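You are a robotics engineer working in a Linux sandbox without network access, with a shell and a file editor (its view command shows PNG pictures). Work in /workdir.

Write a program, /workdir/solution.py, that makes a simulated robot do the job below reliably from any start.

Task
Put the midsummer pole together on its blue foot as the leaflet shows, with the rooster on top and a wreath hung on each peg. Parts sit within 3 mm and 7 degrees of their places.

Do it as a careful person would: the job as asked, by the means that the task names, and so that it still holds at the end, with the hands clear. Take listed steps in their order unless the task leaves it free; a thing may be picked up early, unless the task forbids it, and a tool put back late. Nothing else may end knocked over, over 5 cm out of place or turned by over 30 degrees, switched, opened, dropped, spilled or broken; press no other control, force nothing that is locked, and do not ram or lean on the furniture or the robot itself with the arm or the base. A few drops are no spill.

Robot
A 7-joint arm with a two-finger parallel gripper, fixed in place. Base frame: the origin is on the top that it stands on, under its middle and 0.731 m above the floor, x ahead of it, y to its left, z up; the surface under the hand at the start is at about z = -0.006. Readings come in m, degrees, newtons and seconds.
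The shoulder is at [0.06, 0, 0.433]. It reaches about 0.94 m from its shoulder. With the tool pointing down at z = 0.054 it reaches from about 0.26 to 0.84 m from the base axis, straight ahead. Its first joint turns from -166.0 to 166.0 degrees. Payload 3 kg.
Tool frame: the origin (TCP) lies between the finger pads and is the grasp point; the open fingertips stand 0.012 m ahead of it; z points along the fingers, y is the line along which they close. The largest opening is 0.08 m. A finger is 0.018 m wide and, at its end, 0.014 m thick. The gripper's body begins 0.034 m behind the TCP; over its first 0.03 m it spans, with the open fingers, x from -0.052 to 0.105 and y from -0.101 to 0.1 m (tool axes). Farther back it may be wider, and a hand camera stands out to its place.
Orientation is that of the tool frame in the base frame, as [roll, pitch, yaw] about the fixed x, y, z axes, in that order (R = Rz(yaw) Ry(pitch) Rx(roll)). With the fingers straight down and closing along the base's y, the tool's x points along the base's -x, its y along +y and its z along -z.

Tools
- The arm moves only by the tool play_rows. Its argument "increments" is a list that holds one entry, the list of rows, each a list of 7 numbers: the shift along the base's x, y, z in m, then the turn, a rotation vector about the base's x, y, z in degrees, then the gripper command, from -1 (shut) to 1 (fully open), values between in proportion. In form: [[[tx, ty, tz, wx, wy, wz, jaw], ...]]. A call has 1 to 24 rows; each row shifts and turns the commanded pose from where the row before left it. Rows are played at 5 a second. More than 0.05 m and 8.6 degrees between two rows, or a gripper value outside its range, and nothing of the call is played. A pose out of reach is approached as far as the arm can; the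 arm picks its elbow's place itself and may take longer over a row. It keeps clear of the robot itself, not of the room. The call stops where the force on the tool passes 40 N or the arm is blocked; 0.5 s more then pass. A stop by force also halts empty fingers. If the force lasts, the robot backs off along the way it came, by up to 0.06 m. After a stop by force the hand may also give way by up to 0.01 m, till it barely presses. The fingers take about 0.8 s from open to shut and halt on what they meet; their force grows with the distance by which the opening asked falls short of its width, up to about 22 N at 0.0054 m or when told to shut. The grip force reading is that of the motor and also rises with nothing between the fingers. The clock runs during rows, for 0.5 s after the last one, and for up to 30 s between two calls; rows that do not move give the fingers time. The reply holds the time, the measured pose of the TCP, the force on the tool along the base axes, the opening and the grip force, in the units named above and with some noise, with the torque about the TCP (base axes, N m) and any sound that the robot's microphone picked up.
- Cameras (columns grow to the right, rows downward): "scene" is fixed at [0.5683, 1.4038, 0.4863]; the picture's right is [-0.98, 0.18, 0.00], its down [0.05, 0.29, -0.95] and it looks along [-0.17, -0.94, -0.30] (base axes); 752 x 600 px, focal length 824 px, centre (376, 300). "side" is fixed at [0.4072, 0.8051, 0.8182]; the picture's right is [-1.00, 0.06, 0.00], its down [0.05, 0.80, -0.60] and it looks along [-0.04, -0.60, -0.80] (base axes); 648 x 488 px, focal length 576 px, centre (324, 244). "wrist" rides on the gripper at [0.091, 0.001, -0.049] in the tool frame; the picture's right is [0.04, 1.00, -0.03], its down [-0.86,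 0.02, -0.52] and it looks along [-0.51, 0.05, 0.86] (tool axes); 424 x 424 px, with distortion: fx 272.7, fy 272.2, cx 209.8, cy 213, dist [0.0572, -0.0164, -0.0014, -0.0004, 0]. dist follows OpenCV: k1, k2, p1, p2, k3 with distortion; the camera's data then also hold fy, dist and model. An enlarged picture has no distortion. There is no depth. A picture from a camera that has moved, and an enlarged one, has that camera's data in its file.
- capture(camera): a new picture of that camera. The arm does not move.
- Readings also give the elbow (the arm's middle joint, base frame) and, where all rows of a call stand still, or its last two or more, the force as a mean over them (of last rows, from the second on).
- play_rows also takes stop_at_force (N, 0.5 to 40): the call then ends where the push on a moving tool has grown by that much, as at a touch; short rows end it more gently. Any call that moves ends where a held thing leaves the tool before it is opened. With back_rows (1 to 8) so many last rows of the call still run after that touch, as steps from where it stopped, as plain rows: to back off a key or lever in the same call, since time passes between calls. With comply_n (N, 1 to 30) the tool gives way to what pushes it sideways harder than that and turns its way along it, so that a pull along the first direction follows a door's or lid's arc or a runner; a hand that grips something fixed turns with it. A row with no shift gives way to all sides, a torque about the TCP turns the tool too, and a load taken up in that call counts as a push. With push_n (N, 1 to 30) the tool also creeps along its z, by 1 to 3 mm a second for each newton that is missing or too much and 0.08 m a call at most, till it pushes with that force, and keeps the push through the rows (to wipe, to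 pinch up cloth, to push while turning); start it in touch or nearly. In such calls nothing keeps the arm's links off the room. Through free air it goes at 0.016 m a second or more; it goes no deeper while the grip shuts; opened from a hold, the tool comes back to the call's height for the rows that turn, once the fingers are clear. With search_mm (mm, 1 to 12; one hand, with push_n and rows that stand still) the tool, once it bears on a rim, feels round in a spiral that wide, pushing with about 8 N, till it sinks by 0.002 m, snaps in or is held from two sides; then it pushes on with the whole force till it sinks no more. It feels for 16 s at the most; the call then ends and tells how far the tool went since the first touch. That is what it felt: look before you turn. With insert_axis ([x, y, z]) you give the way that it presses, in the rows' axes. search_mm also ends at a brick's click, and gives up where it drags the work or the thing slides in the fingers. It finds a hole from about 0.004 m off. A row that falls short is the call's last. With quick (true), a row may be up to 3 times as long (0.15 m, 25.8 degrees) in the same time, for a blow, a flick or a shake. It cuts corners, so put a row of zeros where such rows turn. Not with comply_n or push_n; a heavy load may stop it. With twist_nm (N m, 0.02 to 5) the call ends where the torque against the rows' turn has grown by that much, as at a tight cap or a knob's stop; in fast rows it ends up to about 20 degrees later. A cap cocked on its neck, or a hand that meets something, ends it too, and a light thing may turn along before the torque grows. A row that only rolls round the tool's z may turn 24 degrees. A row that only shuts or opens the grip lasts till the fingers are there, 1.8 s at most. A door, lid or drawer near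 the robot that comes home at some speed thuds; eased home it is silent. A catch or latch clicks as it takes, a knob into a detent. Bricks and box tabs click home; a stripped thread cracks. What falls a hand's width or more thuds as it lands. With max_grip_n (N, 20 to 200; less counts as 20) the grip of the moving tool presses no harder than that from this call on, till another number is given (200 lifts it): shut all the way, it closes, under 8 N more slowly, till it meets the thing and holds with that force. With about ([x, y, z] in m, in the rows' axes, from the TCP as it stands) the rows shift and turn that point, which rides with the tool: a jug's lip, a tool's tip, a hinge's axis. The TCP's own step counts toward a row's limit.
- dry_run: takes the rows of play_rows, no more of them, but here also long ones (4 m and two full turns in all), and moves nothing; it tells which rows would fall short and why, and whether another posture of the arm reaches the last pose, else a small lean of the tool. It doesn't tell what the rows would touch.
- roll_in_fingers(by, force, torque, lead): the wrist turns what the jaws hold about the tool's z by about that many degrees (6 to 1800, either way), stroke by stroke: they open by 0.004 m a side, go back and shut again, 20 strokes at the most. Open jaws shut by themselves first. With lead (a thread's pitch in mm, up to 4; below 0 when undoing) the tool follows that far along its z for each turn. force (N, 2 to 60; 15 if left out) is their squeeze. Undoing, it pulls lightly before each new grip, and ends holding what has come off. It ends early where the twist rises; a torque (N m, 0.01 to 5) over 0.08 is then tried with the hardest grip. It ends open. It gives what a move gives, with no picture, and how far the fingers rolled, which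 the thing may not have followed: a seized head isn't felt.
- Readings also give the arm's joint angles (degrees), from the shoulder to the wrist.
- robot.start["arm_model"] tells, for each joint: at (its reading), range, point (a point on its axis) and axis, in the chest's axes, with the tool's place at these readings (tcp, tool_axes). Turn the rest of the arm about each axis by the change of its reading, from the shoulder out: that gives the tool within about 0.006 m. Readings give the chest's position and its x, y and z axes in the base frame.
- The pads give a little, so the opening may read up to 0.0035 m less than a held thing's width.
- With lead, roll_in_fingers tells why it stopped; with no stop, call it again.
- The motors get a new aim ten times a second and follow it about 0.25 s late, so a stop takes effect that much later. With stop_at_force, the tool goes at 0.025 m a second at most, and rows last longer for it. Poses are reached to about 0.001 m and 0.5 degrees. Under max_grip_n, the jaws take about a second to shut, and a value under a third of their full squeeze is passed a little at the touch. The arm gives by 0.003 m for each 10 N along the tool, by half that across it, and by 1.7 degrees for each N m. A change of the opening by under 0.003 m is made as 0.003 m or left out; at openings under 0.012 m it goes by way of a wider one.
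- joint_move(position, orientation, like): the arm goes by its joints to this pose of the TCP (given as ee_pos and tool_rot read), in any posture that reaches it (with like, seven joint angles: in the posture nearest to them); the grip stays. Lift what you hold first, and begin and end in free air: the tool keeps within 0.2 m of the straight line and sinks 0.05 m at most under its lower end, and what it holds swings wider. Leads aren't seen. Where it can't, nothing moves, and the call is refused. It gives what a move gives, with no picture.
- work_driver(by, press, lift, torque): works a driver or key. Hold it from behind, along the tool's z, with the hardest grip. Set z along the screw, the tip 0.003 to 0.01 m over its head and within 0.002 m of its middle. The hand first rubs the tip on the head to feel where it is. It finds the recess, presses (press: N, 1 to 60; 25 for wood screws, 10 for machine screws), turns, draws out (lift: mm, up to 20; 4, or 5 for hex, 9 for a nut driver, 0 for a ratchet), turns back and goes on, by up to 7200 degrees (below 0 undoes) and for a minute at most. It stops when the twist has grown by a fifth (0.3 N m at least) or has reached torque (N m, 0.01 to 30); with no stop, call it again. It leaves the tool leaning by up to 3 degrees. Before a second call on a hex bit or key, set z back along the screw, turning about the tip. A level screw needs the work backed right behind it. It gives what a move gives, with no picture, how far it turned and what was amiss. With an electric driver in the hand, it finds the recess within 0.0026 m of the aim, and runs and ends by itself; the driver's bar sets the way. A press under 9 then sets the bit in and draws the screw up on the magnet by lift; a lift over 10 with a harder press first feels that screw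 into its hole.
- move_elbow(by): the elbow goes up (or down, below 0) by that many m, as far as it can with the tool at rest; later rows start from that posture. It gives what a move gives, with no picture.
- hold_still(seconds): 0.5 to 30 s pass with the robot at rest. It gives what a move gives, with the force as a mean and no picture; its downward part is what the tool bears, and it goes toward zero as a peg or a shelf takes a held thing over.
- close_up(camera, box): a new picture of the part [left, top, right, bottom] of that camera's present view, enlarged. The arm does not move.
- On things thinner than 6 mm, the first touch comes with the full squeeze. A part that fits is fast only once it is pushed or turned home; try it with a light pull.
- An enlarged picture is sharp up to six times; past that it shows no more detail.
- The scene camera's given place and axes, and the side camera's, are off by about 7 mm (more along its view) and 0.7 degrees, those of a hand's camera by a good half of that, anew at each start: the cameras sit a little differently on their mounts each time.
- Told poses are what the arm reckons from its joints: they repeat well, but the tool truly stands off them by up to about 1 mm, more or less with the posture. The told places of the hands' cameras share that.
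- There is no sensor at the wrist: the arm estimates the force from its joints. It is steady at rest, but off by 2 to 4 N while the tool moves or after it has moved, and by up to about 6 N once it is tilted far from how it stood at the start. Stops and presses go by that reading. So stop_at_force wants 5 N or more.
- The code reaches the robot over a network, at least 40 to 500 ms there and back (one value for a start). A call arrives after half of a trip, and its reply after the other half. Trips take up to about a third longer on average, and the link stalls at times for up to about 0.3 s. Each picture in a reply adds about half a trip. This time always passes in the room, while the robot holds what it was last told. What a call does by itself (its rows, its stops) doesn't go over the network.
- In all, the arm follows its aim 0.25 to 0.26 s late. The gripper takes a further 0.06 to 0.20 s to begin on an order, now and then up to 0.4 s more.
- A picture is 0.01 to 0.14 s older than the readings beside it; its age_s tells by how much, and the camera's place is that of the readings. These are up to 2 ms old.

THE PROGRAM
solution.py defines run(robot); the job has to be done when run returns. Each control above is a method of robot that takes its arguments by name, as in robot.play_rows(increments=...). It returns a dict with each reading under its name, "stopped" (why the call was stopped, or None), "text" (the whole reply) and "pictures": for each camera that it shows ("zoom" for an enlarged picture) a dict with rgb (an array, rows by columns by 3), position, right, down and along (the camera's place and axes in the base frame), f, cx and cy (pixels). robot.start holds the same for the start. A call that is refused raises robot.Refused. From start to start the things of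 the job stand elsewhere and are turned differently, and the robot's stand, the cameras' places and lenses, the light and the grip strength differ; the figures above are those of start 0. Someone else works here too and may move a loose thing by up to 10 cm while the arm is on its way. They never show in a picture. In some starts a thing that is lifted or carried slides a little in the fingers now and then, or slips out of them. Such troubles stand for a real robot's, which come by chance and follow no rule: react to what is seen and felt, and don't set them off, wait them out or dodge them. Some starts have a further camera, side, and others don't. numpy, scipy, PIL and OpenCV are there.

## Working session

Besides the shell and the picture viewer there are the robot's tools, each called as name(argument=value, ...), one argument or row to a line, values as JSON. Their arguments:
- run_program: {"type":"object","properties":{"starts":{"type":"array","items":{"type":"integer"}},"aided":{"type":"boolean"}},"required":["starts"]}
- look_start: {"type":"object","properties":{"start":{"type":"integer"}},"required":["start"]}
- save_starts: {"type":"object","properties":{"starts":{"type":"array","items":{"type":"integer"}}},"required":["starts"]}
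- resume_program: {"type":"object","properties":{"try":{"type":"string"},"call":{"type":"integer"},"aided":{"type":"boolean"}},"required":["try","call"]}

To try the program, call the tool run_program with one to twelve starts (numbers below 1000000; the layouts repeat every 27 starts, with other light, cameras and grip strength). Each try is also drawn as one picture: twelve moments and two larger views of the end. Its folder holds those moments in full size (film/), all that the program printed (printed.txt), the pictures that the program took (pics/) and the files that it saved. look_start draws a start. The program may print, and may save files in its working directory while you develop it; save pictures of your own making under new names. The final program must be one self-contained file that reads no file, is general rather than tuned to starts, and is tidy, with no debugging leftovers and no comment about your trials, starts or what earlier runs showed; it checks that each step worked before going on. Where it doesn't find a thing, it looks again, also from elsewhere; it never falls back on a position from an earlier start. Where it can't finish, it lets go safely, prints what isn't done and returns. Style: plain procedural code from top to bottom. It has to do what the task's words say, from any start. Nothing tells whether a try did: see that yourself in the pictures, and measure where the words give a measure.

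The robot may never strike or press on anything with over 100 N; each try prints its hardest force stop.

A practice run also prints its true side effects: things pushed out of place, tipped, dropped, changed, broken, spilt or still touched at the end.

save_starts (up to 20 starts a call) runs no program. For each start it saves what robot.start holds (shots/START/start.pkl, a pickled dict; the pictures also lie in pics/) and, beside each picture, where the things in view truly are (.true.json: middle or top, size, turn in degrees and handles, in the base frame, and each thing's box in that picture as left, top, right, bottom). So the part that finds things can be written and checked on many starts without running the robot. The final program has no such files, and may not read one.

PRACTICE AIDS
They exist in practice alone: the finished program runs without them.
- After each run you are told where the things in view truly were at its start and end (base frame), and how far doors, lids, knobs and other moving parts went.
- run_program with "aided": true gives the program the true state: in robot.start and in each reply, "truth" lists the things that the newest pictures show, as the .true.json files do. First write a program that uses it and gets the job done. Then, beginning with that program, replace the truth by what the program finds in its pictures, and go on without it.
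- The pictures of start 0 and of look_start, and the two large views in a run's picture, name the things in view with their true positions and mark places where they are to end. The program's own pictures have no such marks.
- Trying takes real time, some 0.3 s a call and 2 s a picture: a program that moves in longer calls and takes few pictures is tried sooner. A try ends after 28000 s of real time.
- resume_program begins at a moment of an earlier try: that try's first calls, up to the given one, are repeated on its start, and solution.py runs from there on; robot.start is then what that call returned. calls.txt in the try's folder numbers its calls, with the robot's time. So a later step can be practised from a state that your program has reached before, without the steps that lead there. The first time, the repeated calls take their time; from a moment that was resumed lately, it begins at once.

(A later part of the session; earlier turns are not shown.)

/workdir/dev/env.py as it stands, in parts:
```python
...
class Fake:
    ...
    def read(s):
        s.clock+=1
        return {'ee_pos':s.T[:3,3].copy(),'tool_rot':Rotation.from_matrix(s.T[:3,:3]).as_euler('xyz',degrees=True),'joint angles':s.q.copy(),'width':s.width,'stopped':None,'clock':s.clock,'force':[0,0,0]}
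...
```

```bash
cd /workdir && ls && wc -l src/*.py && cat dev/lg.sh && cat dev/judge.py && ls -d */ | head; ls runs 2>/dev/null | tail -15
```

```text
dev
dev0.py
lib0.py
mont.py
pics
rect.py
runs
shots
show.py
solution.py
src
src_old17
src_old20
src_old23
src_old28
src_old31
src_old33
start0
v
  199 src/a_geometry.py
  139 src/b_vision.py
  280 src/c_arm.py
  199 src/d_look.py
  224 src/e_survey.py
  264 src/f_plan.py
  638 src/g_work.py
 1943 total
# usage: lg.sh run pattern [n]
sed -n "/$2/,\$p" runs/$1/out.txt | sed 's/ st\[[^]]*\]//; s/ga\[.*ro\[[^]]*\][^ ]*//; s/foo\[.*roo\[[^]]*\]//; s/cpu [0-9]*//; s/Trying again/T/; s/  */ /g' | cut -c1-150 | head -${3:-40}
import sys,numpy as np
# per line: start, then x y z yaw (mm, deg) of foot pole garland crossbar spire rooster wreath wreath
def R(a): a=np.radians(a); return np.array([[np.cos(a),-np.sin(a),0],[np.sin(a),np.cos(a),0],[0,0,1]])
def wrap(a,p): return (a+p/2)%p-p/2
for l in sys.stdin:
    v=np.array(l.split(),float)
    if not len(v): continue
    T=v[1:].reshape(8,4); f=T[0]; yaw=T[3,3]-wrap(T[3,3]-f[3],90)
    loc=(T[:,:3]-f[:3])@R(yaw)
    nom=np.array([(0,0,0),(0,0,73.5),(0,0,74),(0,-11,129.5),(0,0,168.5),(-0.7,0,208),(64*np.sign(loc[6,0]),-19,114.4),(64*np.sign(loc[7,0]),-19,114.4)])
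    d=np.linalg.norm(loc-nom,axis=1); a=wrap(T[:,3]-yaw,np.array([90,90,90,360,90,360,180,180]))
    rel=(T[6:,:3]-T[3,:3])@R(T[3,3])-(nom[6:]-nom[3])
    print(int(v[0]),'mm',d[1:].round(1),'deg',a[1:].astype(int),'wreaths on bar',rel.round(1).tolist(),'OK' if d.max()<3 and abs(a).max()<7 and np.linalg.norm(rel,axis=1).max()<3 else 'OUT')
dev/
pics/
runs/
shots/
src/
src_old17/
src_old20/
src_old23/
src_old28/
src_old31/
035_start2728
035_start2730
036_start2709
036_start2713
036_start2719
037_start2731
037_start2732
037_start2733
037_start2734
037_start2735
037_start2736
037_start2737
037_start2738
037_start2739
037_start2740
```

```bash
cd /workdir && bash dev/lg.sh 037_start2733 "locate garland" 120 | cut -c1-220
```

```text
[239] locate garland [281.58 1.25 9.3 ] [0.7 0.73] up 1.00 low 0.2 
[239] plan 13.0 h92 t45 h257 t45 [-2.47 0. 15.46] 
[266] picked, width 53.4 [281.11 0.24 59.28]
 SOUND 272.4 thud
 stop 272.4 the held thing left the tool; the commanded pose is now the measured one [0.1, 1.7, -1.0] [ 71.2 218.7 189.1]
T: the garland slipped out of the fingers.
[302] recognise True 
[317] locate garland [ 263.42 -134.06 13.37] [0.52 0.73] up 1.00 low 4.1 
[317] plan 12.9 h178 t45 h186 t45 [-0.76 2.35 15.46] 
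[346] picked, width 56.3 [ 263.28 -134.28 61.94]
[352] e33 grip [-0.4 -0.3 -0.6] [ 1.5 -3.5 1. ] 31 [0.69 0.6 ] [0.78 0.84] at [ 0.2 -0.5 108.7]
[364] e35 grip [0.3 0.1 0. ] [-0.5 0.5 -0.6] 31 [0.69 0.6 ] [0.85 0.8 ] at [ 0.2 -0.6 93.5]
[379] e37 grip [ 0.5 0.1 -0.7] [-0.1 0.5 0.7] 31 [0.64 0.62] [0.77 0.85] at [-0.3 -0.5 59.5]
 stop 396.4 stopped in row 21: [-0.1, -0.1, 1.8] [-0.2 -1.8 4.6]
[398] e39 grip [-0.6 0.2 0.6] [-0.7 1.9 -0.9] 1 [0.68] [0.88] at [0.1 0.2 6.2]
 stop 403.8 stopped in row 4: [-0.4, 0.9, 2.1] [ 1.1 -1.3 3.9]
[405] e41 grip [-0.3 -0.1 0.4] [-0.1 -0.8 -0.1] 1 [0.66] [0.87] at [-0.6 0.5 4.9]
 stop 410.6 stopped in row 7: [-0.3, 0.2, 2.0] [ 0.3 -0.8 3.4]
[412] e43 grip [ 0. 0.1 -0.1] [-0.1 -0.1 0. ] 1 [0.66] [0.88] at [-0.1 0.7 5.4]
 stop 417.6 stopped in row 8: [-0.3, 0.2, 0.3] [ 0.3 -0.5 3.1]
 stop 423.8 stopped in row 6: [-0.5, -0.4, 1.3] [ 1.2 -0.6 3.1]
 stop 430.0 stopped in row 6: [-0.8, 0.2, 2.1] [ 0.7 -0.5 3.4]
 stop 436.2 stopped in row 7: [-0.7, -0.4, 0.5] [ 0.3 -0.3 3.2]
 stop 442.6 stopped in row 7: [-1.2, 0.4, 1.8] [ 0.5 -1. 3.2]
 stop 448.9 stopped in row 7: [0.3, 0.0, 1.3] [ 0.5 -1.3 3.2]
 stop 455.3 stopped in row 8: [-0.8, -0.9, 1.8] [ 1.1 -1.4 3.2]
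 stop 461.6 stopped in row 7: [-0.9, -0.5, 2.0] [ 1.4 -0.6 3.1]
 stop 466.7 stopped in row 6: [-1.2, -0.1, 1.1] [ 1.2 -0.8 3.1]
 stop 473.1 stopped in row 8: [-1.0, 0.2, 1.4] [-0.1 0.1 3.2]
 stop 479.5 stopped in row 7: [-1.4, 0.0, 0.5] [-1. -0.5 3.1]
 stop 485.8 stopped in row 7: [-1.5, 0.6, 1.7] [-0.8 -1.3 3.4]
 stop 492.2 stopped in row 7: [-0.8, 0.7, 0.9] [-1.2 -1.4 3.2]
 stop 498.5 stopped in row 7: [-0.3, -0.7, 1.6] [ 0.1 -1.9 3.1]
T: the garland did not go on.
[535] e44 inspect foot err [ 370.27 -299.81 15.55] 
[546] e46 grip [ 1. -0.3 0.8] [-5.9 -1. 5.6] 31 [0.72 0.59] [0.79 0.71] at [ -0.2 1.8 108.2]
[546] e48 grip [-0.2 0. -0.1] [-0.5 -0.4 0.6] 31 [0.71 0.59] [0.8 0.76] at [ -0.1 2.7 107.7]
[563] e50 grip [-0.9 0.3 0.2] [-1.5 -1.1 -0.2] 31 [0.48 0.63] [0.85 0.78] at [-0.7 -0.3 93.3]
[578] e52 grip [-0.3 0.1 0.1] [-0.3 0.9 0.1] 31 [0. 0.66] [0.75 0.77] at [-0.5 -0.5 59.2]
 stop 596.1 stopped in row 6: [-0.4, 0.4, 1.0] [ 0.6 -0.7 2.4]
[617] e53 inspect garland err [ 370.07 -300.43 99.07] ga[0.66 0.65]3.2/9
[617] regrip h159 t75 [-0. -3.86 5.54] 
[659] e54 inspect foot err [ 370.11 -299.7 15.55] 
T: the garland did not sit well.
[670] e56 grip [-2.2 0.1 0. ] [ 2.6 1.4 -1.1] 31 [0.59] [0.78] at [ 1.1 1.9 106.1]
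[677] e58 grip [0. 0. 0.] [-1.3 -0.2 0.5] 31 [0.61] [0.76] at [-0.2 -0.3 93. ]
[689] e60 grip [ 1.3 0.1 -0.1] [-1. 1.7 0.2] 31 [0.6] [0.86] at [-0.6 0.7 59.7]
 stop 694.4 stopped in row 4: [-0.2, -0.7, -0.8] [ 0.7 -0.1 58.5]
[696] e62 grip [0. 0. 0.] [-0.3 -0.3 -0.1] 31 [0.6] [0.86] at [-0.9 0.5 60.8]
 stop 710.6 stopped in row 5: [-1.9, -0.1, 2.5] [0. 0.1 4.3]
[712] e64 grip [ 1.2 0. -0.4] [-0.7 -2.7 0.2] 31 [0.65] [0.85] at [ 0.5 -0.2 6.5]
 stop 719.3 stopped in row 7: [-1.6, 0.8, 1.3] [ 0. -0.6 4. ]
[721] e66 grip [ 0.3 0. -0.2] [ 0.1 -1.2 0.4] 31 [0. 0.64] [0.73 0.84] at [-0.5 0.6 5.7]
 stop 730.2 stopped in row 7: [-1.3, 0.1, 2.9] [ 0.5 -1.5 3.9]
 stop 736.1 stopped in row 5: [-1.4, 0.9, 2.6] [ 0.5 -1.2 4.2]
 stop 739.3 stopped in row 6: [-0.8, 0.1, 1.9] [0.4 0. 4.1]
 stop 745.7 stopped in row 7: [-1.0, -0.2, 2.2] [-0.1 -1.3 4.2]
 stop 751.8 stopped in row 6: [0.9, -0.2, 1.9] [-0.5 -1. 4.2]
 stop 758.1 stopped in row 7: [-1.1, 0.8, 1.6] [ 0.7 -1. 4.3]
 stop 764.4 stopped in row 7: [-0.7, 0.5, 1.8] [ 0.7 -1.1 4.2]
 stop 770.6 stopped in row 6: [-1.8, 0.4, 1.5] [ 1.6 -0.6 4.2]
 stop 776.8 stopped in row 6: [-1.7, 0.7, 2.4] [0.5 0. 4.1]
 stop 783.0 stopped in row 7: [-2.1, 1.1, 0.8] [0.1 0.5 4.2]
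 stop 789.2 stopped in row 6: [-1.8, -0.2, 1.4] [-0.9 0.3 4.4]
 stop 795.4 stopped in row 7: [-1.5, 1.1, 2.2] [-0.4 -0.9 4.2]
 stop 801.6 stopped in row 6: [-1.3, 0.6, 1.3] [-0.3 -1.4 4.2]
 stop 807.8 stopped in row 7: [-2.2, 0.6, 1.4] [ 0.8 -1.6 4.3]
T: the garland did not go on.
[841] e67 inspect foot err [ 370.4 -299.69 16.25] 
[852] e69 grip [-2.8 -0.1 0.6] [ 3.7 2.6 -1.2] 31 [0.58] [0.74] at [ -0.6 2.3 105.8]
[852] e71 grip [0. 0. 0.] [0. 0. 0.] 31 [0.58] [0.83] at [ -0.7 1.9 105.8]
[862] e73 grip [0. 0. 0.1] [-1.2 -0.1 0.5] 31 [0.62] [0.85] at [ 0.2 -0.1 93.2]
[873] e75 grip [ 1.4 0.1 -0.1] [-1.8 1.6 0.3] 31 [0.61] [0.87] at [-0.8 0.9 60.4]
 stop 880.1 stopped in row 4: [-1.4, -0.4, 1.5] [-0.4 0. 58.5]
[882] e77 grip [0.1 0. 0.1] [-0.2 0. -0.1] 31 [0.62] [0.87] at [-0.5 0. 60.2]
 stop 889.0 stopped in row 7: [-2.1, 0.6, 1.3] [ 0.5 -0.6 58.9]
[890] e79 grip [-0.1 0. 0.1] [0. 0. 0.] 31 [0.62] [0.9] at [-0.2 0. 60.1]
 stop 905.3 stopped in row 4: [-2.7, -0.2, 2.2] [0.3 0.1 3.9]
[907] e81 grip [ 1.2 0. -0.5] [-0.4 -2.9 0.3] 31 [0.65] [0.83] at [-0.6 0.3 6. ]
 stop 914.1 stopped in row 7: [-0.8, 1.5, 0.5] [ 0.6 -0.5 3.5]
[916] e83 grip [-2. 0.4 1.7] [-0.6 7.3 -1.5] 31 [0.57 0.59] [0.74 0.83] at [0.1 1.3 3.3]
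[916] e85 grip [ 0.7 0.3 -0.3] [-0.1 3.8 -1.9] 31 [0.59 0.47] [0.74 0.84] at [0.4 1.1 4. ]
 stop 929.5 stopped in row 8: [-1.2, 0.0, 0.6] [-0.6 -1.3 3.5]
 stop 936.0 stopped in row 8: [-1.6, 0.1, 2.0] [ 0.7 -1. 1.9]
[953] e86 inspect garland err [ 371.45 -300.68 98.41] ga[0.65 0.66]2.0/1
facing 
[988] locate crossbar [ 201.3 -162.73 11.52] [0.79 0.82] up 1.00 low -0.0 
[988] plan 10.3 h340 t-15 h348 t-15 [-2.2 0. 18.21] 
[1008] picked, width 17.6 [ 218.69 -173.5 43.28]
[1014] e92 grip [ 0.3 -0.2 -0.2] [0. 0.3 0.1] 31 [0.73 0.6 ] [0.84 0.83] at [ 0.2 33.9 52.8]
[1022] e94 grip [-0.1 0.1 0.3] [0. 0.1 0.1] 31 [0.71 0.64] [0.82 0.73] at [-1.2 -1.1 38.7]
[1028] e96 grip [-0.1 0. 0. ] [0. 0. 0.1] 1 [0.68 0.65] [0.83 0.73] at [ 0. 0. 38.2]
 stop 1037.4 stopped in row 8: [-2.0, -0.1, -0.3] [-0.8 -0.8 1. ]
[1052] e97 inspect crossbar err [ 372.01 -299.82 154.05] ga[0.72 0.67]1.8/2 cr[0.77 0.81]0.6/1
[1062] locate spire [ 514.35 -395.8 27.37] [0.77 0.8 ] up 1.00 low 0.0 
[1062] plan 0.1 h353 t0 h228 t0 [ 0. -0. 40.] 
[1088] picked, width 11.8 [ 513.96 -394.62 77.67]
[1097] e103 grip [ 0.5 0.2 -1.2] [ 0. -0.6 -0.6] 1 [0.75 0.67] [0.79 0.81] at [ 31. -17.2 38.3]
[1103] e105 grip [-0.2 0. 0.4] [ 0. 0. -0.4] 1 [0.78 0.75] [0.83 0.82] at [-0.5 0.5 23.2]
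 stop 1113.6 stopped in row 9: [-1.4, -0.8, 1.7] [-0.6 0.1 0.6]
[1126] e106 inspect spire err [ 371.44 -300.86 183.94] ga[0.69 0.72]1.2/1 cr[0.83 0.81]0.4/2 sp[0.67 0.73]0.8/1
[1136] locate rooster [ 606.08 -447.76 22.59] [0.66 0.65] up 1.00 low -5.5 
[1136] plan 2.7 h309 t15 h169 t15 [-13.04 0. 34.86] 
[1152] picked, width 11.5 [ 606.69 -448.29 74.05]
[1157] e112 grip [-1.4 0.1 1.1] [ 0.1 -0.5 -1. ] 1 [0.45 0.67] [0.68 0.73] at [ -0.6 -36.5 31.9]
[1162] e114 grip [-0.7 -0.2 0.2] [ 0. -0.5 0.3] 1 [0.52 0.68] [0.7 0.65] at [ 0.2 1. 18.2]
 stop 1172.4 stopped in row 6: [0.1, -1.0, 0.4] [-0.8 0.6 1.6]
[1186] e115 inspect rooster err [ 371.37 -302.2 235.57] 
[1198] locate first wreath [ 438.45 -408.87 30.37] [0.78 0.68] up 0.00 low -0.5 
[1198] plan 4.5 h357 t-15 h348 t-45 [-30.35 7.62 -0. ] 
[1220] picked, width 8.6 [ 437.87 -408.72 79.88]
[1228] e121 grip [ 0.8 0.1 -1.2] [-0.9 -0.2 0. ] 1 [0. 0.76] [0.83 0.84] at [ -3.9 -38.8 5.4]
[1231] e123 grip [-0.1 0. 0.3] [-0.1 -0.3 0.1] 1 [0. 0.75] [0.81 0.78] at [ -1.4 -23.9 5.2]
[1235] e125 grip [-0.2 0. 0.1] [ 0. 0.2 -0.1] 1 [0. 0.75] [0.81 0.78] at [ -0.1 -22.3 5.9]
[1258] e126 inspect first wreath err [ 422.32 -344.56 133.54] fi[0.74 0.77]1.6/1
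[1265] locate second wreath [ 498.43 -478.9 30.69] [0.69 0.77] up 0.00 low -0.2 
[1265] plan 8.9 h267 t30 h252 t30 [0. 7.36 4.25] 
[1289] picked, width 51.8 [ 498.15 -478.52 80.93]
[1299] e132 grip [-2.3 0.5 1.8] [-2.3 1.4 0. ] 1 [0.63 0.67] [0.74 0.77] at [ -1.1 -39.5 6. ]
[1304] e134 grip [ 1.2 -0.6 -1. ] [ 3. -1.3 0. ] 1 [0.68 0.7 ] [0.66 0.72] at [ 0.1 -21. 6.2]
```

```bash
cd /workdir && cat src/*.py > solution.py && python3 -c "import ast;ast.parse(open('solution.py').read())" && cat src/a_geometry.py src/b_vision.py
```

```text
"""Put the midsummer pole together on its foot, step by step as the leaflet shows.

The parts are found by their colours and outlines. Each one is measured closely with the
hand's camera before it is gripped, again in the hand, and once more where it has been put.
Poses are 4 x 4 matrices in metres; the shapes of the parts are written in millimetres.
"""
from itertools import product

import cv2
import numpy as np
from scipy.spatial import ConvexHull, cKDTree
from scipy.spatial.transform import Rotation

MM = 0.001
UP = np.array([0.0, 0.0, 1.0])


# ---------------------------------------------------------------- poses

def frame(place=(0, 0, 0), turn=(0, 0, 0)):
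    """A pose from a place in m and a rotation vector in degrees."""
    pose = np.eye(4)
    pose[:3, :3] = cv2.Rodrigues(np.radians(np.array(turn, float)))[0]
    pose[:3, 3] = place
    return pose


def at(x, y, z):
    return frame(np.array([x, y, z]) * MM)


def about(axis, degrees):
    return frame(turn=np.eye(3)["xyz".index(axis)] * degrees)


def inverse(pose):
    return np.linalg.inv(pose)


def carry(pose, points):
    return np.asarray(points) @ pose[:3, :3].T + pose[:3, 3]


def turned(pose, pivot, turn):
    """A pose turned about a point, by a rotation vector in degrees."""
    return frame(pivot, turn) @ frame(-pivot) @ pose


def turn_between(a, b):
    """The rotation vector (degrees, outer axes) that takes pose a to pose b."""
    return Rotation.from_matrix(b[:3, :3] @ a[:3, :3].T).as_rotvec(degrees=True)


def apart(a, b):
    """Distance (m) and angle (degrees) between two poses."""
    return np.linalg.norm(a[:3, 3] - b[:3, 3]), np.linalg.norm(turn_between(a, b))


def within(a, b, millimetres, degrees):
    distance, angle = apart(a, b)
    return distance < millimetres * MM and angle < degrees


# ---------------------------------------------------------------- the parts

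def block(x, y, z, bevel=0.3):
    corners = np.array(list(product(x, y, z)), float)
    inward = np.sign(corners.mean(0) - corners) * bevel
    return np.vstack([corners + inward * (1 - axis) for axis in np.eye(3)])


def squares(*levels):
    return np.array([(x * side / 2, y * side / 2, z) for side, z in levels
                     for x, y in product((-1, 1), repeat=2)])


def discs(*levels, corners=24):
    angles = np.arange(corners) * 2 * np.pi / corners
    return np.array([(r * np.cos(a), r * np.sin(a), z) for r, z in levels for a in angles])


def slab(outline, thickness):
    return np.array([(x, side * thickness / 2, z) for x, z in outline for side in (-1, 1)])


def around(points, times):
    return [carry(about("z", 360 * k / times), points) for k in range(times)]


def hoop(radius, tube, z):
    section = discs((tube, 0), corners=12)[:, [0, 2, 1]] + (radius, 0, z)
    piece = np.vstack([section, carry(about("z", 22.5), section)])
    return [("leafy", points) for points in around(piece, 16)]


def solid(paint, points):
    """A convex piece with its bounding planes; a flat one is a mere mark on a face."""
    points = np.array(points, float) * MM
    planes = None
    if np.linalg.matrix_rank(points - points[0], tol=1e-6) == 3:
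        planes = np.unique(ConvexHull(points).equations.round(6), axis=0)
    return {"paint": paint, "points": points, "planes": planes}


def thinned(points, spacing):
    return points[np.unique(np.round(points / spacing), axis=0, return_index=True)[1]]


def skin(solids):
    """Points about 3 mm apart all over a part, for the checks of clearance."""
    points = []
    for piece in solids:
        if piece["planes"] is not None:
            for a, b, c in piece["points"][ConvexHull(piece["points"]).simplices]:
                n = int(max(np.linalg.norm(b - a), np.linalg.norm(c - a)) / (3 * MM)) + 1
                u, v = np.triu_indices(n + 1)
                points.append(a + np.outer(u / n, b - a) + np.outer(1 - v / n, c - a))
    return thinned(np.vstack(points), 3 * MM)


PEG_X, PEG_Z = 64, 7.4
PEG = discs((1.9, -9), (1.9, -28.5))[:, [0, 2, 1]]
PEG_HEAD = discs((3.5, -28.5), (3.5, -31))[:, [0, 2, 1]]
SPOKE = discs((1.4, 10), (1.4, 21), corners=8)[:, [2, 0, 1]] + (0, 0, 4.6)
HUB_STAVE = discs((6.75, 0), (6.75, 14), (10.6, 0), (10.6, 14), corners=16).reshape(4, 16, 3)[:, :2].reshape(8, 3)
TENON_FACE = list(product([4.3], (-4.2, 4.2), (130, 161)))
SPIRE_FACE = list(product([9.05], (-8.8, 8.8), (0.1, 22.7)))
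SHAPES = {
    "foot": [("blue", block((-43, 43), (-43, 43), (0, 18), 0.4)),
             ("blue", block((-16, 16), (-16, 16), (17, 40))),
             ("plain", squares((31.7, 40))), ("hole", squares((12.8, 40)))],
    "pole": [("plain", squares((10, 0), (12, 1.5), (12, 28.3))),
             ("leafy", discs((9, 28.3), (9.55, 33), (9.55, 70), (8.8, 75))),
             ("plain", discs((6.15, 75), (6.15, 130))),
             ("plain", squares((8.5, 130), (8.5, 161), (5.9, 163))),
             *[("plain", face) for face in around(TENON_FACE, 4)]],
    "garland": [*hoop(23.9, 4.55, 4.55), *[("green", stave) for stave in around(HUB_STAVE, 16)],
                ("hole", discs((6.7, 14))), *[("wood", spoke) for spoke in around(SPOKE, 4)]],
    "crossbar": [("green", block((-82.2, 82.2), (-9, 9), (0, 14.8))),
                 ("hole", squares((9.1, 14.8))), ("hole", squares((9.1, 0))),
                 *[("gold", piece + (x, 0, PEG_Z)) for piece in (PEG, PEG_HEAD)
                   for x in (-PEG_X, PEG_X)]],
    "spire": [("green", block((-9, 9), (-9, 9), (0, 22.8))), *[("plain", face) for face in around(SPIRE_FACE, 4)],
              ("leafy", discs((6.5, 22.8), (6.5, 45))), ("green", discs((6.1, 45), (6.1, 49), (5, 50))),
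              ("gold", discs((2, 50), (2, 61.5), (1, 63)))],
    "rooster": [("gold", discs((6.1, 0), (6.1, 16))),
                *[("gold", slab(outline, 12)) for outline in (
                    [(-6, 16), (6, 16), (11.9, 20.8), (13.2, 27.3), (-3, 27.3), (-13.1, 25.2), (-11.1, 19.8)],
                    [(3.6, 27), (13.2, 27), (14.3, 33), (14.3, 37), (8.3, 37)],
                    [(7.3, 35), (14.3, 35), (14.3, 40.4), (10.6, 41.1), (7.1, 40.1)],
                    [(14, 32.8), (18.2, 35.2), (14, 37.2)],
                    [(-3, 27), (-7.7, 35.2), (-11.9, 38.5), (-17.6, 38), (-5, 27)],
                    [(-13, 35.6), (-19.6, 31.8), (-7, 26.5), (-5, 27)],
                    [(-14, 32), (-18.8, 25.2), (-5, 25.2)])]],
    "wreath": hoop(22.1, 4.9, 0),
}
SOLIDS = {kind: [solid(*piece) for piece in pieces] for kind, pieces in SHAPES.items()}
SKIN = {kind: skin(solids) for kind, solids in SOLIDS.items()}
BOARD_HALF, BOARD_THICKNESS = np.array([0.28, 0.11]), 0.006

# The leaflet's steps: what each part goes onto, where it ends on that, and how far it slides on.
SEATS = {
    "pole": ("foot", at(0, 0, 12), 28),
    "garland": ("pole", at(0, 0, 75), 88),
    "crossbar": ("pole", at(0, 0, 130), 33),
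    "spire": ("pole", at(0, 0, 145), 18),
    "rooster": ("spire", at(0, 0, 50), 13),
    "first wreath": ("crossbar", at(-PEG_X, -19, PEG_Z - 14.7), 0),
    "second wreath": ("crossbar", at(PEG_X, -19, PEG_Z - 14.7), 0),
}
SHOULDER_OF_POLE = 55  # how far (mm) over its place the garland passes from the tenon to the round shaft
QUARTERS = np.array([about("z", angle) for angle in range(0, 360, 90)])
# The turns that leave each part as it is.
ALIKE = {"foot": QUARTERS, "pole": QUARTERS, "garland": QUARTERS, "spire": QUARTERS,
         "crossbar": QUARTERS[:1], "rooster": QUARTERS[:1],
         "wreath": np.array([about("x", flip) @ about("z", angle) for flip in (0, 180) for angle in range(0, 360, 15)])}
CROSSBAR_FLIP = at(0, 0, 2 * PEG_Z) @ about("y", 180)  # its outline is the same upside down
# How each part may rest, upright first: its tilt, and the turn about the vertical that repeats it.
RESTS = {
    "foot": [(np.eye(4), 90)],
    "pole": [(np.eye(4), 90), (about("y", 90), 360)],
    "garland": [(np.eye(4), 90)],
    "crossbar": [(np.eye(4), 360), (about("x", -90), 180)],
    "spire": [(np.eye(4), 90), (about("y", 90), 360)],
    "rooster": [(about(*tilt), 360) for tilt in (("x", 0), ("x", 90), ("x", -90), ("y", -63), ("y", 71), ("y", 187))],
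    "wreath": [(about("x", 90), 180), (np.eye(4), 1)],
}


def kind_of(name):
    return name.split()[-1]


def skin_of(name, pose):
    return carry(pose, SKIN[kind_of(name)])


def middle_of(name, pose):
    return skin_of(name, pose).mean(0)


# ---------------------------------------------------------------- fitting outlines to pictures

GREEN, BLUE, GOLD, DARK, WARM = range(5)
# For each paint: the colour map that falls at its outline, and how true that outline is (mm).
PAINTS = {"green": (GREEN, 0.15), "leafy": (GREEN, 0.5), "blue": (BLUE, 0.2), "gold": (GOLD, 0.2),
          "hole": (DARK, 0.15), "wood": (WARM, 0.25), "plain": (-1, 0.2)}


def colour_maps(rgb):
    """How green, blue, golden, dark and warm each pixel is."""
    r, g, b = np.moveaxis(np.asarray(rgb, np.float32), -1, 0)
    level = np.maximum(np.maximum(r, g), b) + 15
    return np.stack([np.clip((g - np.maximum(r, b)) / level / 0.2, 0, 1),
                     np.clip(np.minimum(b - r, 3 * (b - g)) / level / 0.45, 0, 1),
                     np.clip((np.minimum(r, g) - b - 2 * np.maximum(g - r, 0)) / level / 0.6, 0, 1),
                     -0.6 * np.log(level),
                     np.clip((r - g) / level / 0.3, -1, 1)], axis=-1)


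def pixels(view, points):
    """Where points, given in the camera's own frame, lie in its picture."""
    return view["centre"] + view["f"] * points[..., :2] / np.maximum(points[..., 2:], 0.01)


def in_picture(view, spots, border=0.0):
    size = np.array(view["rgb"].shape[1::-1])
    return np.all((spots >= border) & (spots <= size - 1 - border), axis=-1)


def ray_entry(piece, origin, rays):
    """At what multiple of each ray a convex piece is entered; infinite if it is missed."""
    entry = np.full(len(rays), np.inf)
    middle = piece["points"].mean(0)
    radius = np.linalg.norm(piece["points"] - middle, axis=1).max()
    toward = middle - origin
    near = toward @ toward - (rays @ toward) ** 2 / (rays ** 2).sum(1) < radius ** 2
    if near.any():
        slope = rays[near] @ piece["planes"][:, :3].T + 1e-12
        t = -(piece["planes"][:, :3] @ origin + piece["planes"][:, 3]) / slope
        first, last = np.where(slope < 0, t, 0).max(1), np.where(slope > 0, t, np.inf).min(1)
        entry[near] = np.where(first < last, first, np.inf)
    return entry


def outline(view, kind, pose, others):
    """Samples along the visible outline of a part; all poses are in the camera's frame."""
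    samples = []
    for index, piece in enumerate(SOLIDS[kind]):
        spots = pixels(view, carry(pose, piece["points"]))
        ring = cv2.convexHull(spots.astype(np.float32), returnPoints=False)[:, 0]
        if cv2.contourArea(spots[ring].astype(np.float32)) < 4:
            continue
        after = np.roll(ring, -1)
        sides = spots[after] - spots[ring]
        lengths = np.linalg.norm(sides, axis=1)
        ends = np.cumsum(lengths)
        way = np.arange(1, ends[-1], 5.0)
        side = np.searchsorted(ends, way)
        share = ((ends[side] - way) / lengths[side])[:, None]
        points = share * piece["points"][ring[side]] + (1 - share) * piece["points"][after[side]]
        normals = sides[side][:, ::-1] * (1, -1) / lengths[side, None]
        samples.append(np.c_[points, normals, np.tile((index, *PAINTS[piece["paint"]]), (len(way), 1))])
    samples = np.vstack(samples + [np.zeros((0, 8))])
    samples = samples[in_picture(view, pixels(view, carry(pose, samples[:, :3])), 3)]
    points = carry(pose, samples[:, :3])
    outward = np.c_[samples[:, 3:5], np.zeros(len(samples))]
    rays = np.vstack([points - 0.4 * MM * outward, points + 0.7 * MM * outward])
    ahead = 1 - 2.5 * MM / np.linalg.norm(points, axis=1)
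    keep = np.ones(len(samples), bool)
    for number, (solids, place) in enumerate([(SOLIDS[kind], pose), *others]):
        origin, local = inverse(place)[:3, 3], rays @ place[:3, :3]
        for index, piece in enumerate(solids):
            if piece["planes"] is not None:
                inner, outer = ray_entry(piece, origin, local).reshape(2, -1)
                colour = PAINTS[piece["paint"]][0]
                merged = np.isfinite(outer) & (samples[:, 6] == colour) & (colour >= 0)
                own = (samples[:, 5] == index) & (number == 0)
                keep &= own | ~(merged | (np.minimum(inner, outer) < ahead))
    return samples[keep]


def edges_across(view, spots, normals, colours, reach):
    """Offsets (pixels) and strengths of the edges that cross each sample's normal."""
    step = max(0.7, reach / 14)
    offsets = np.arange(-16, 17) * step
    image = cv2.GaussianBlur(view["rgb"].astype(np.float32), (0, 0), 0.7 * step)
    strip = 0
    for aside in (-1.5, 0, 1.5):
        line = (spots + aside * normals[:, ::-1] * (1, -1))[:, None] + offsets[:, None] * normals[:, None]
        strip = strip + cv2.remap(image, line.astype(np.float32), None, cv2.INTER_LINEAR,
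                                  borderMode=cv2.BORDER_REPLICATE) / 3
    change = np.linalg.norm(strip[:, 2:] - strip[:, :-2], axis=2) / 60
    tint = colour_maps(strip)[np.arange(len(spots)), :, colours]
    fall = np.maximum(tint[:, :-2] - tint[:, 2:], 0) * 3
    response = np.where(colours[:, None] < 0, 1.5 * change, np.sqrt(change * fall))
    left, middle, right = response[:, :-2], response[:, 1:-1], response[:, 2:]
    peak = (middle > left) & (middle >= right)
    shift = np.where(peak, 0.5 * (left - right) / np.minimum(left - 2 * middle + right, -1e-9), 0)
    return offsets[2:-2] + shift * step, peak * middle ** 2 / (middle ** 2 + 0.3 ** 2)


def fit_outline(views, placed, spread, reaches):
    """Fit the numbers x of placed(x, view), the part's pose in each view's camera frame.

    spread holds how far each number may be from zero, reaches how far (mm) edges are sought in
    each round. Returns x and, for each view, the share of the outline that lies on edges.
    """
    spread = np.array(spread, float)
    x = np.zeros(len(spread))
    for reach in reaches:
        shares, terms = np.zeros(len(views)), []
        for number, view in enumerate(views):
            pose = placed(x * spread, view)
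            samples = outline(view, view["kind"], pose, view["others"])
            if len(samples) < 10:
                continue
            points, normals = samples[:, :3], samples[:, 3:5]
            spots = pixels(view, carry(pose, points))
            scale = view["f"] * MM / np.median(carry(pose, points)[:, 2])
            moved = [pixels(view, carry(placed((x + d) * spread, view), points)) for d in 0.01 * np.eye(len(x))]
            slopes = ((moved - spots) * normals).sum(2).T / 0.01
            offsets, strengths = edges_across(view, spots, normals, samples[:, 6].astype(int), reach * scale)
            terms.append((number, slopes, offsets, strengths, np.hypot(0.5, samples[:, 7] * scale), reach * scale))
        step = np.zeros(len(x))
        for narrowing in (0.6, 0.5, 0.4, 0.3, 0.2, 0.15):
            matrix, vector = np.eye(len(x)), -x
            for number, slopes, offsets, strengths, noise, span in terms:
                window = np.hypot(narrowing * span, 1.5 * noise)
                votes = strengths * np.exp(-0.5 * ((offsets - (slopes @ step)[:, None]) / window[:, None]) ** 2)
                best = np.arange(len(votes)), votes.argmax(1)
                weights = votes[best] / (noise ** 2 + (0.05 * span) ** 2) * min(1, 30 / len(votes))
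                matrix = matrix + slopes.T @ (slopes * weights[:, None])
                vector = vector + slopes.T @ (weights * offsets[best])
                shares[number] = votes[best].sum() / (len(votes) + 4)
            step = np.linalg.solve(matrix, vector)
        x = x + step
    return x * spread, shares
```

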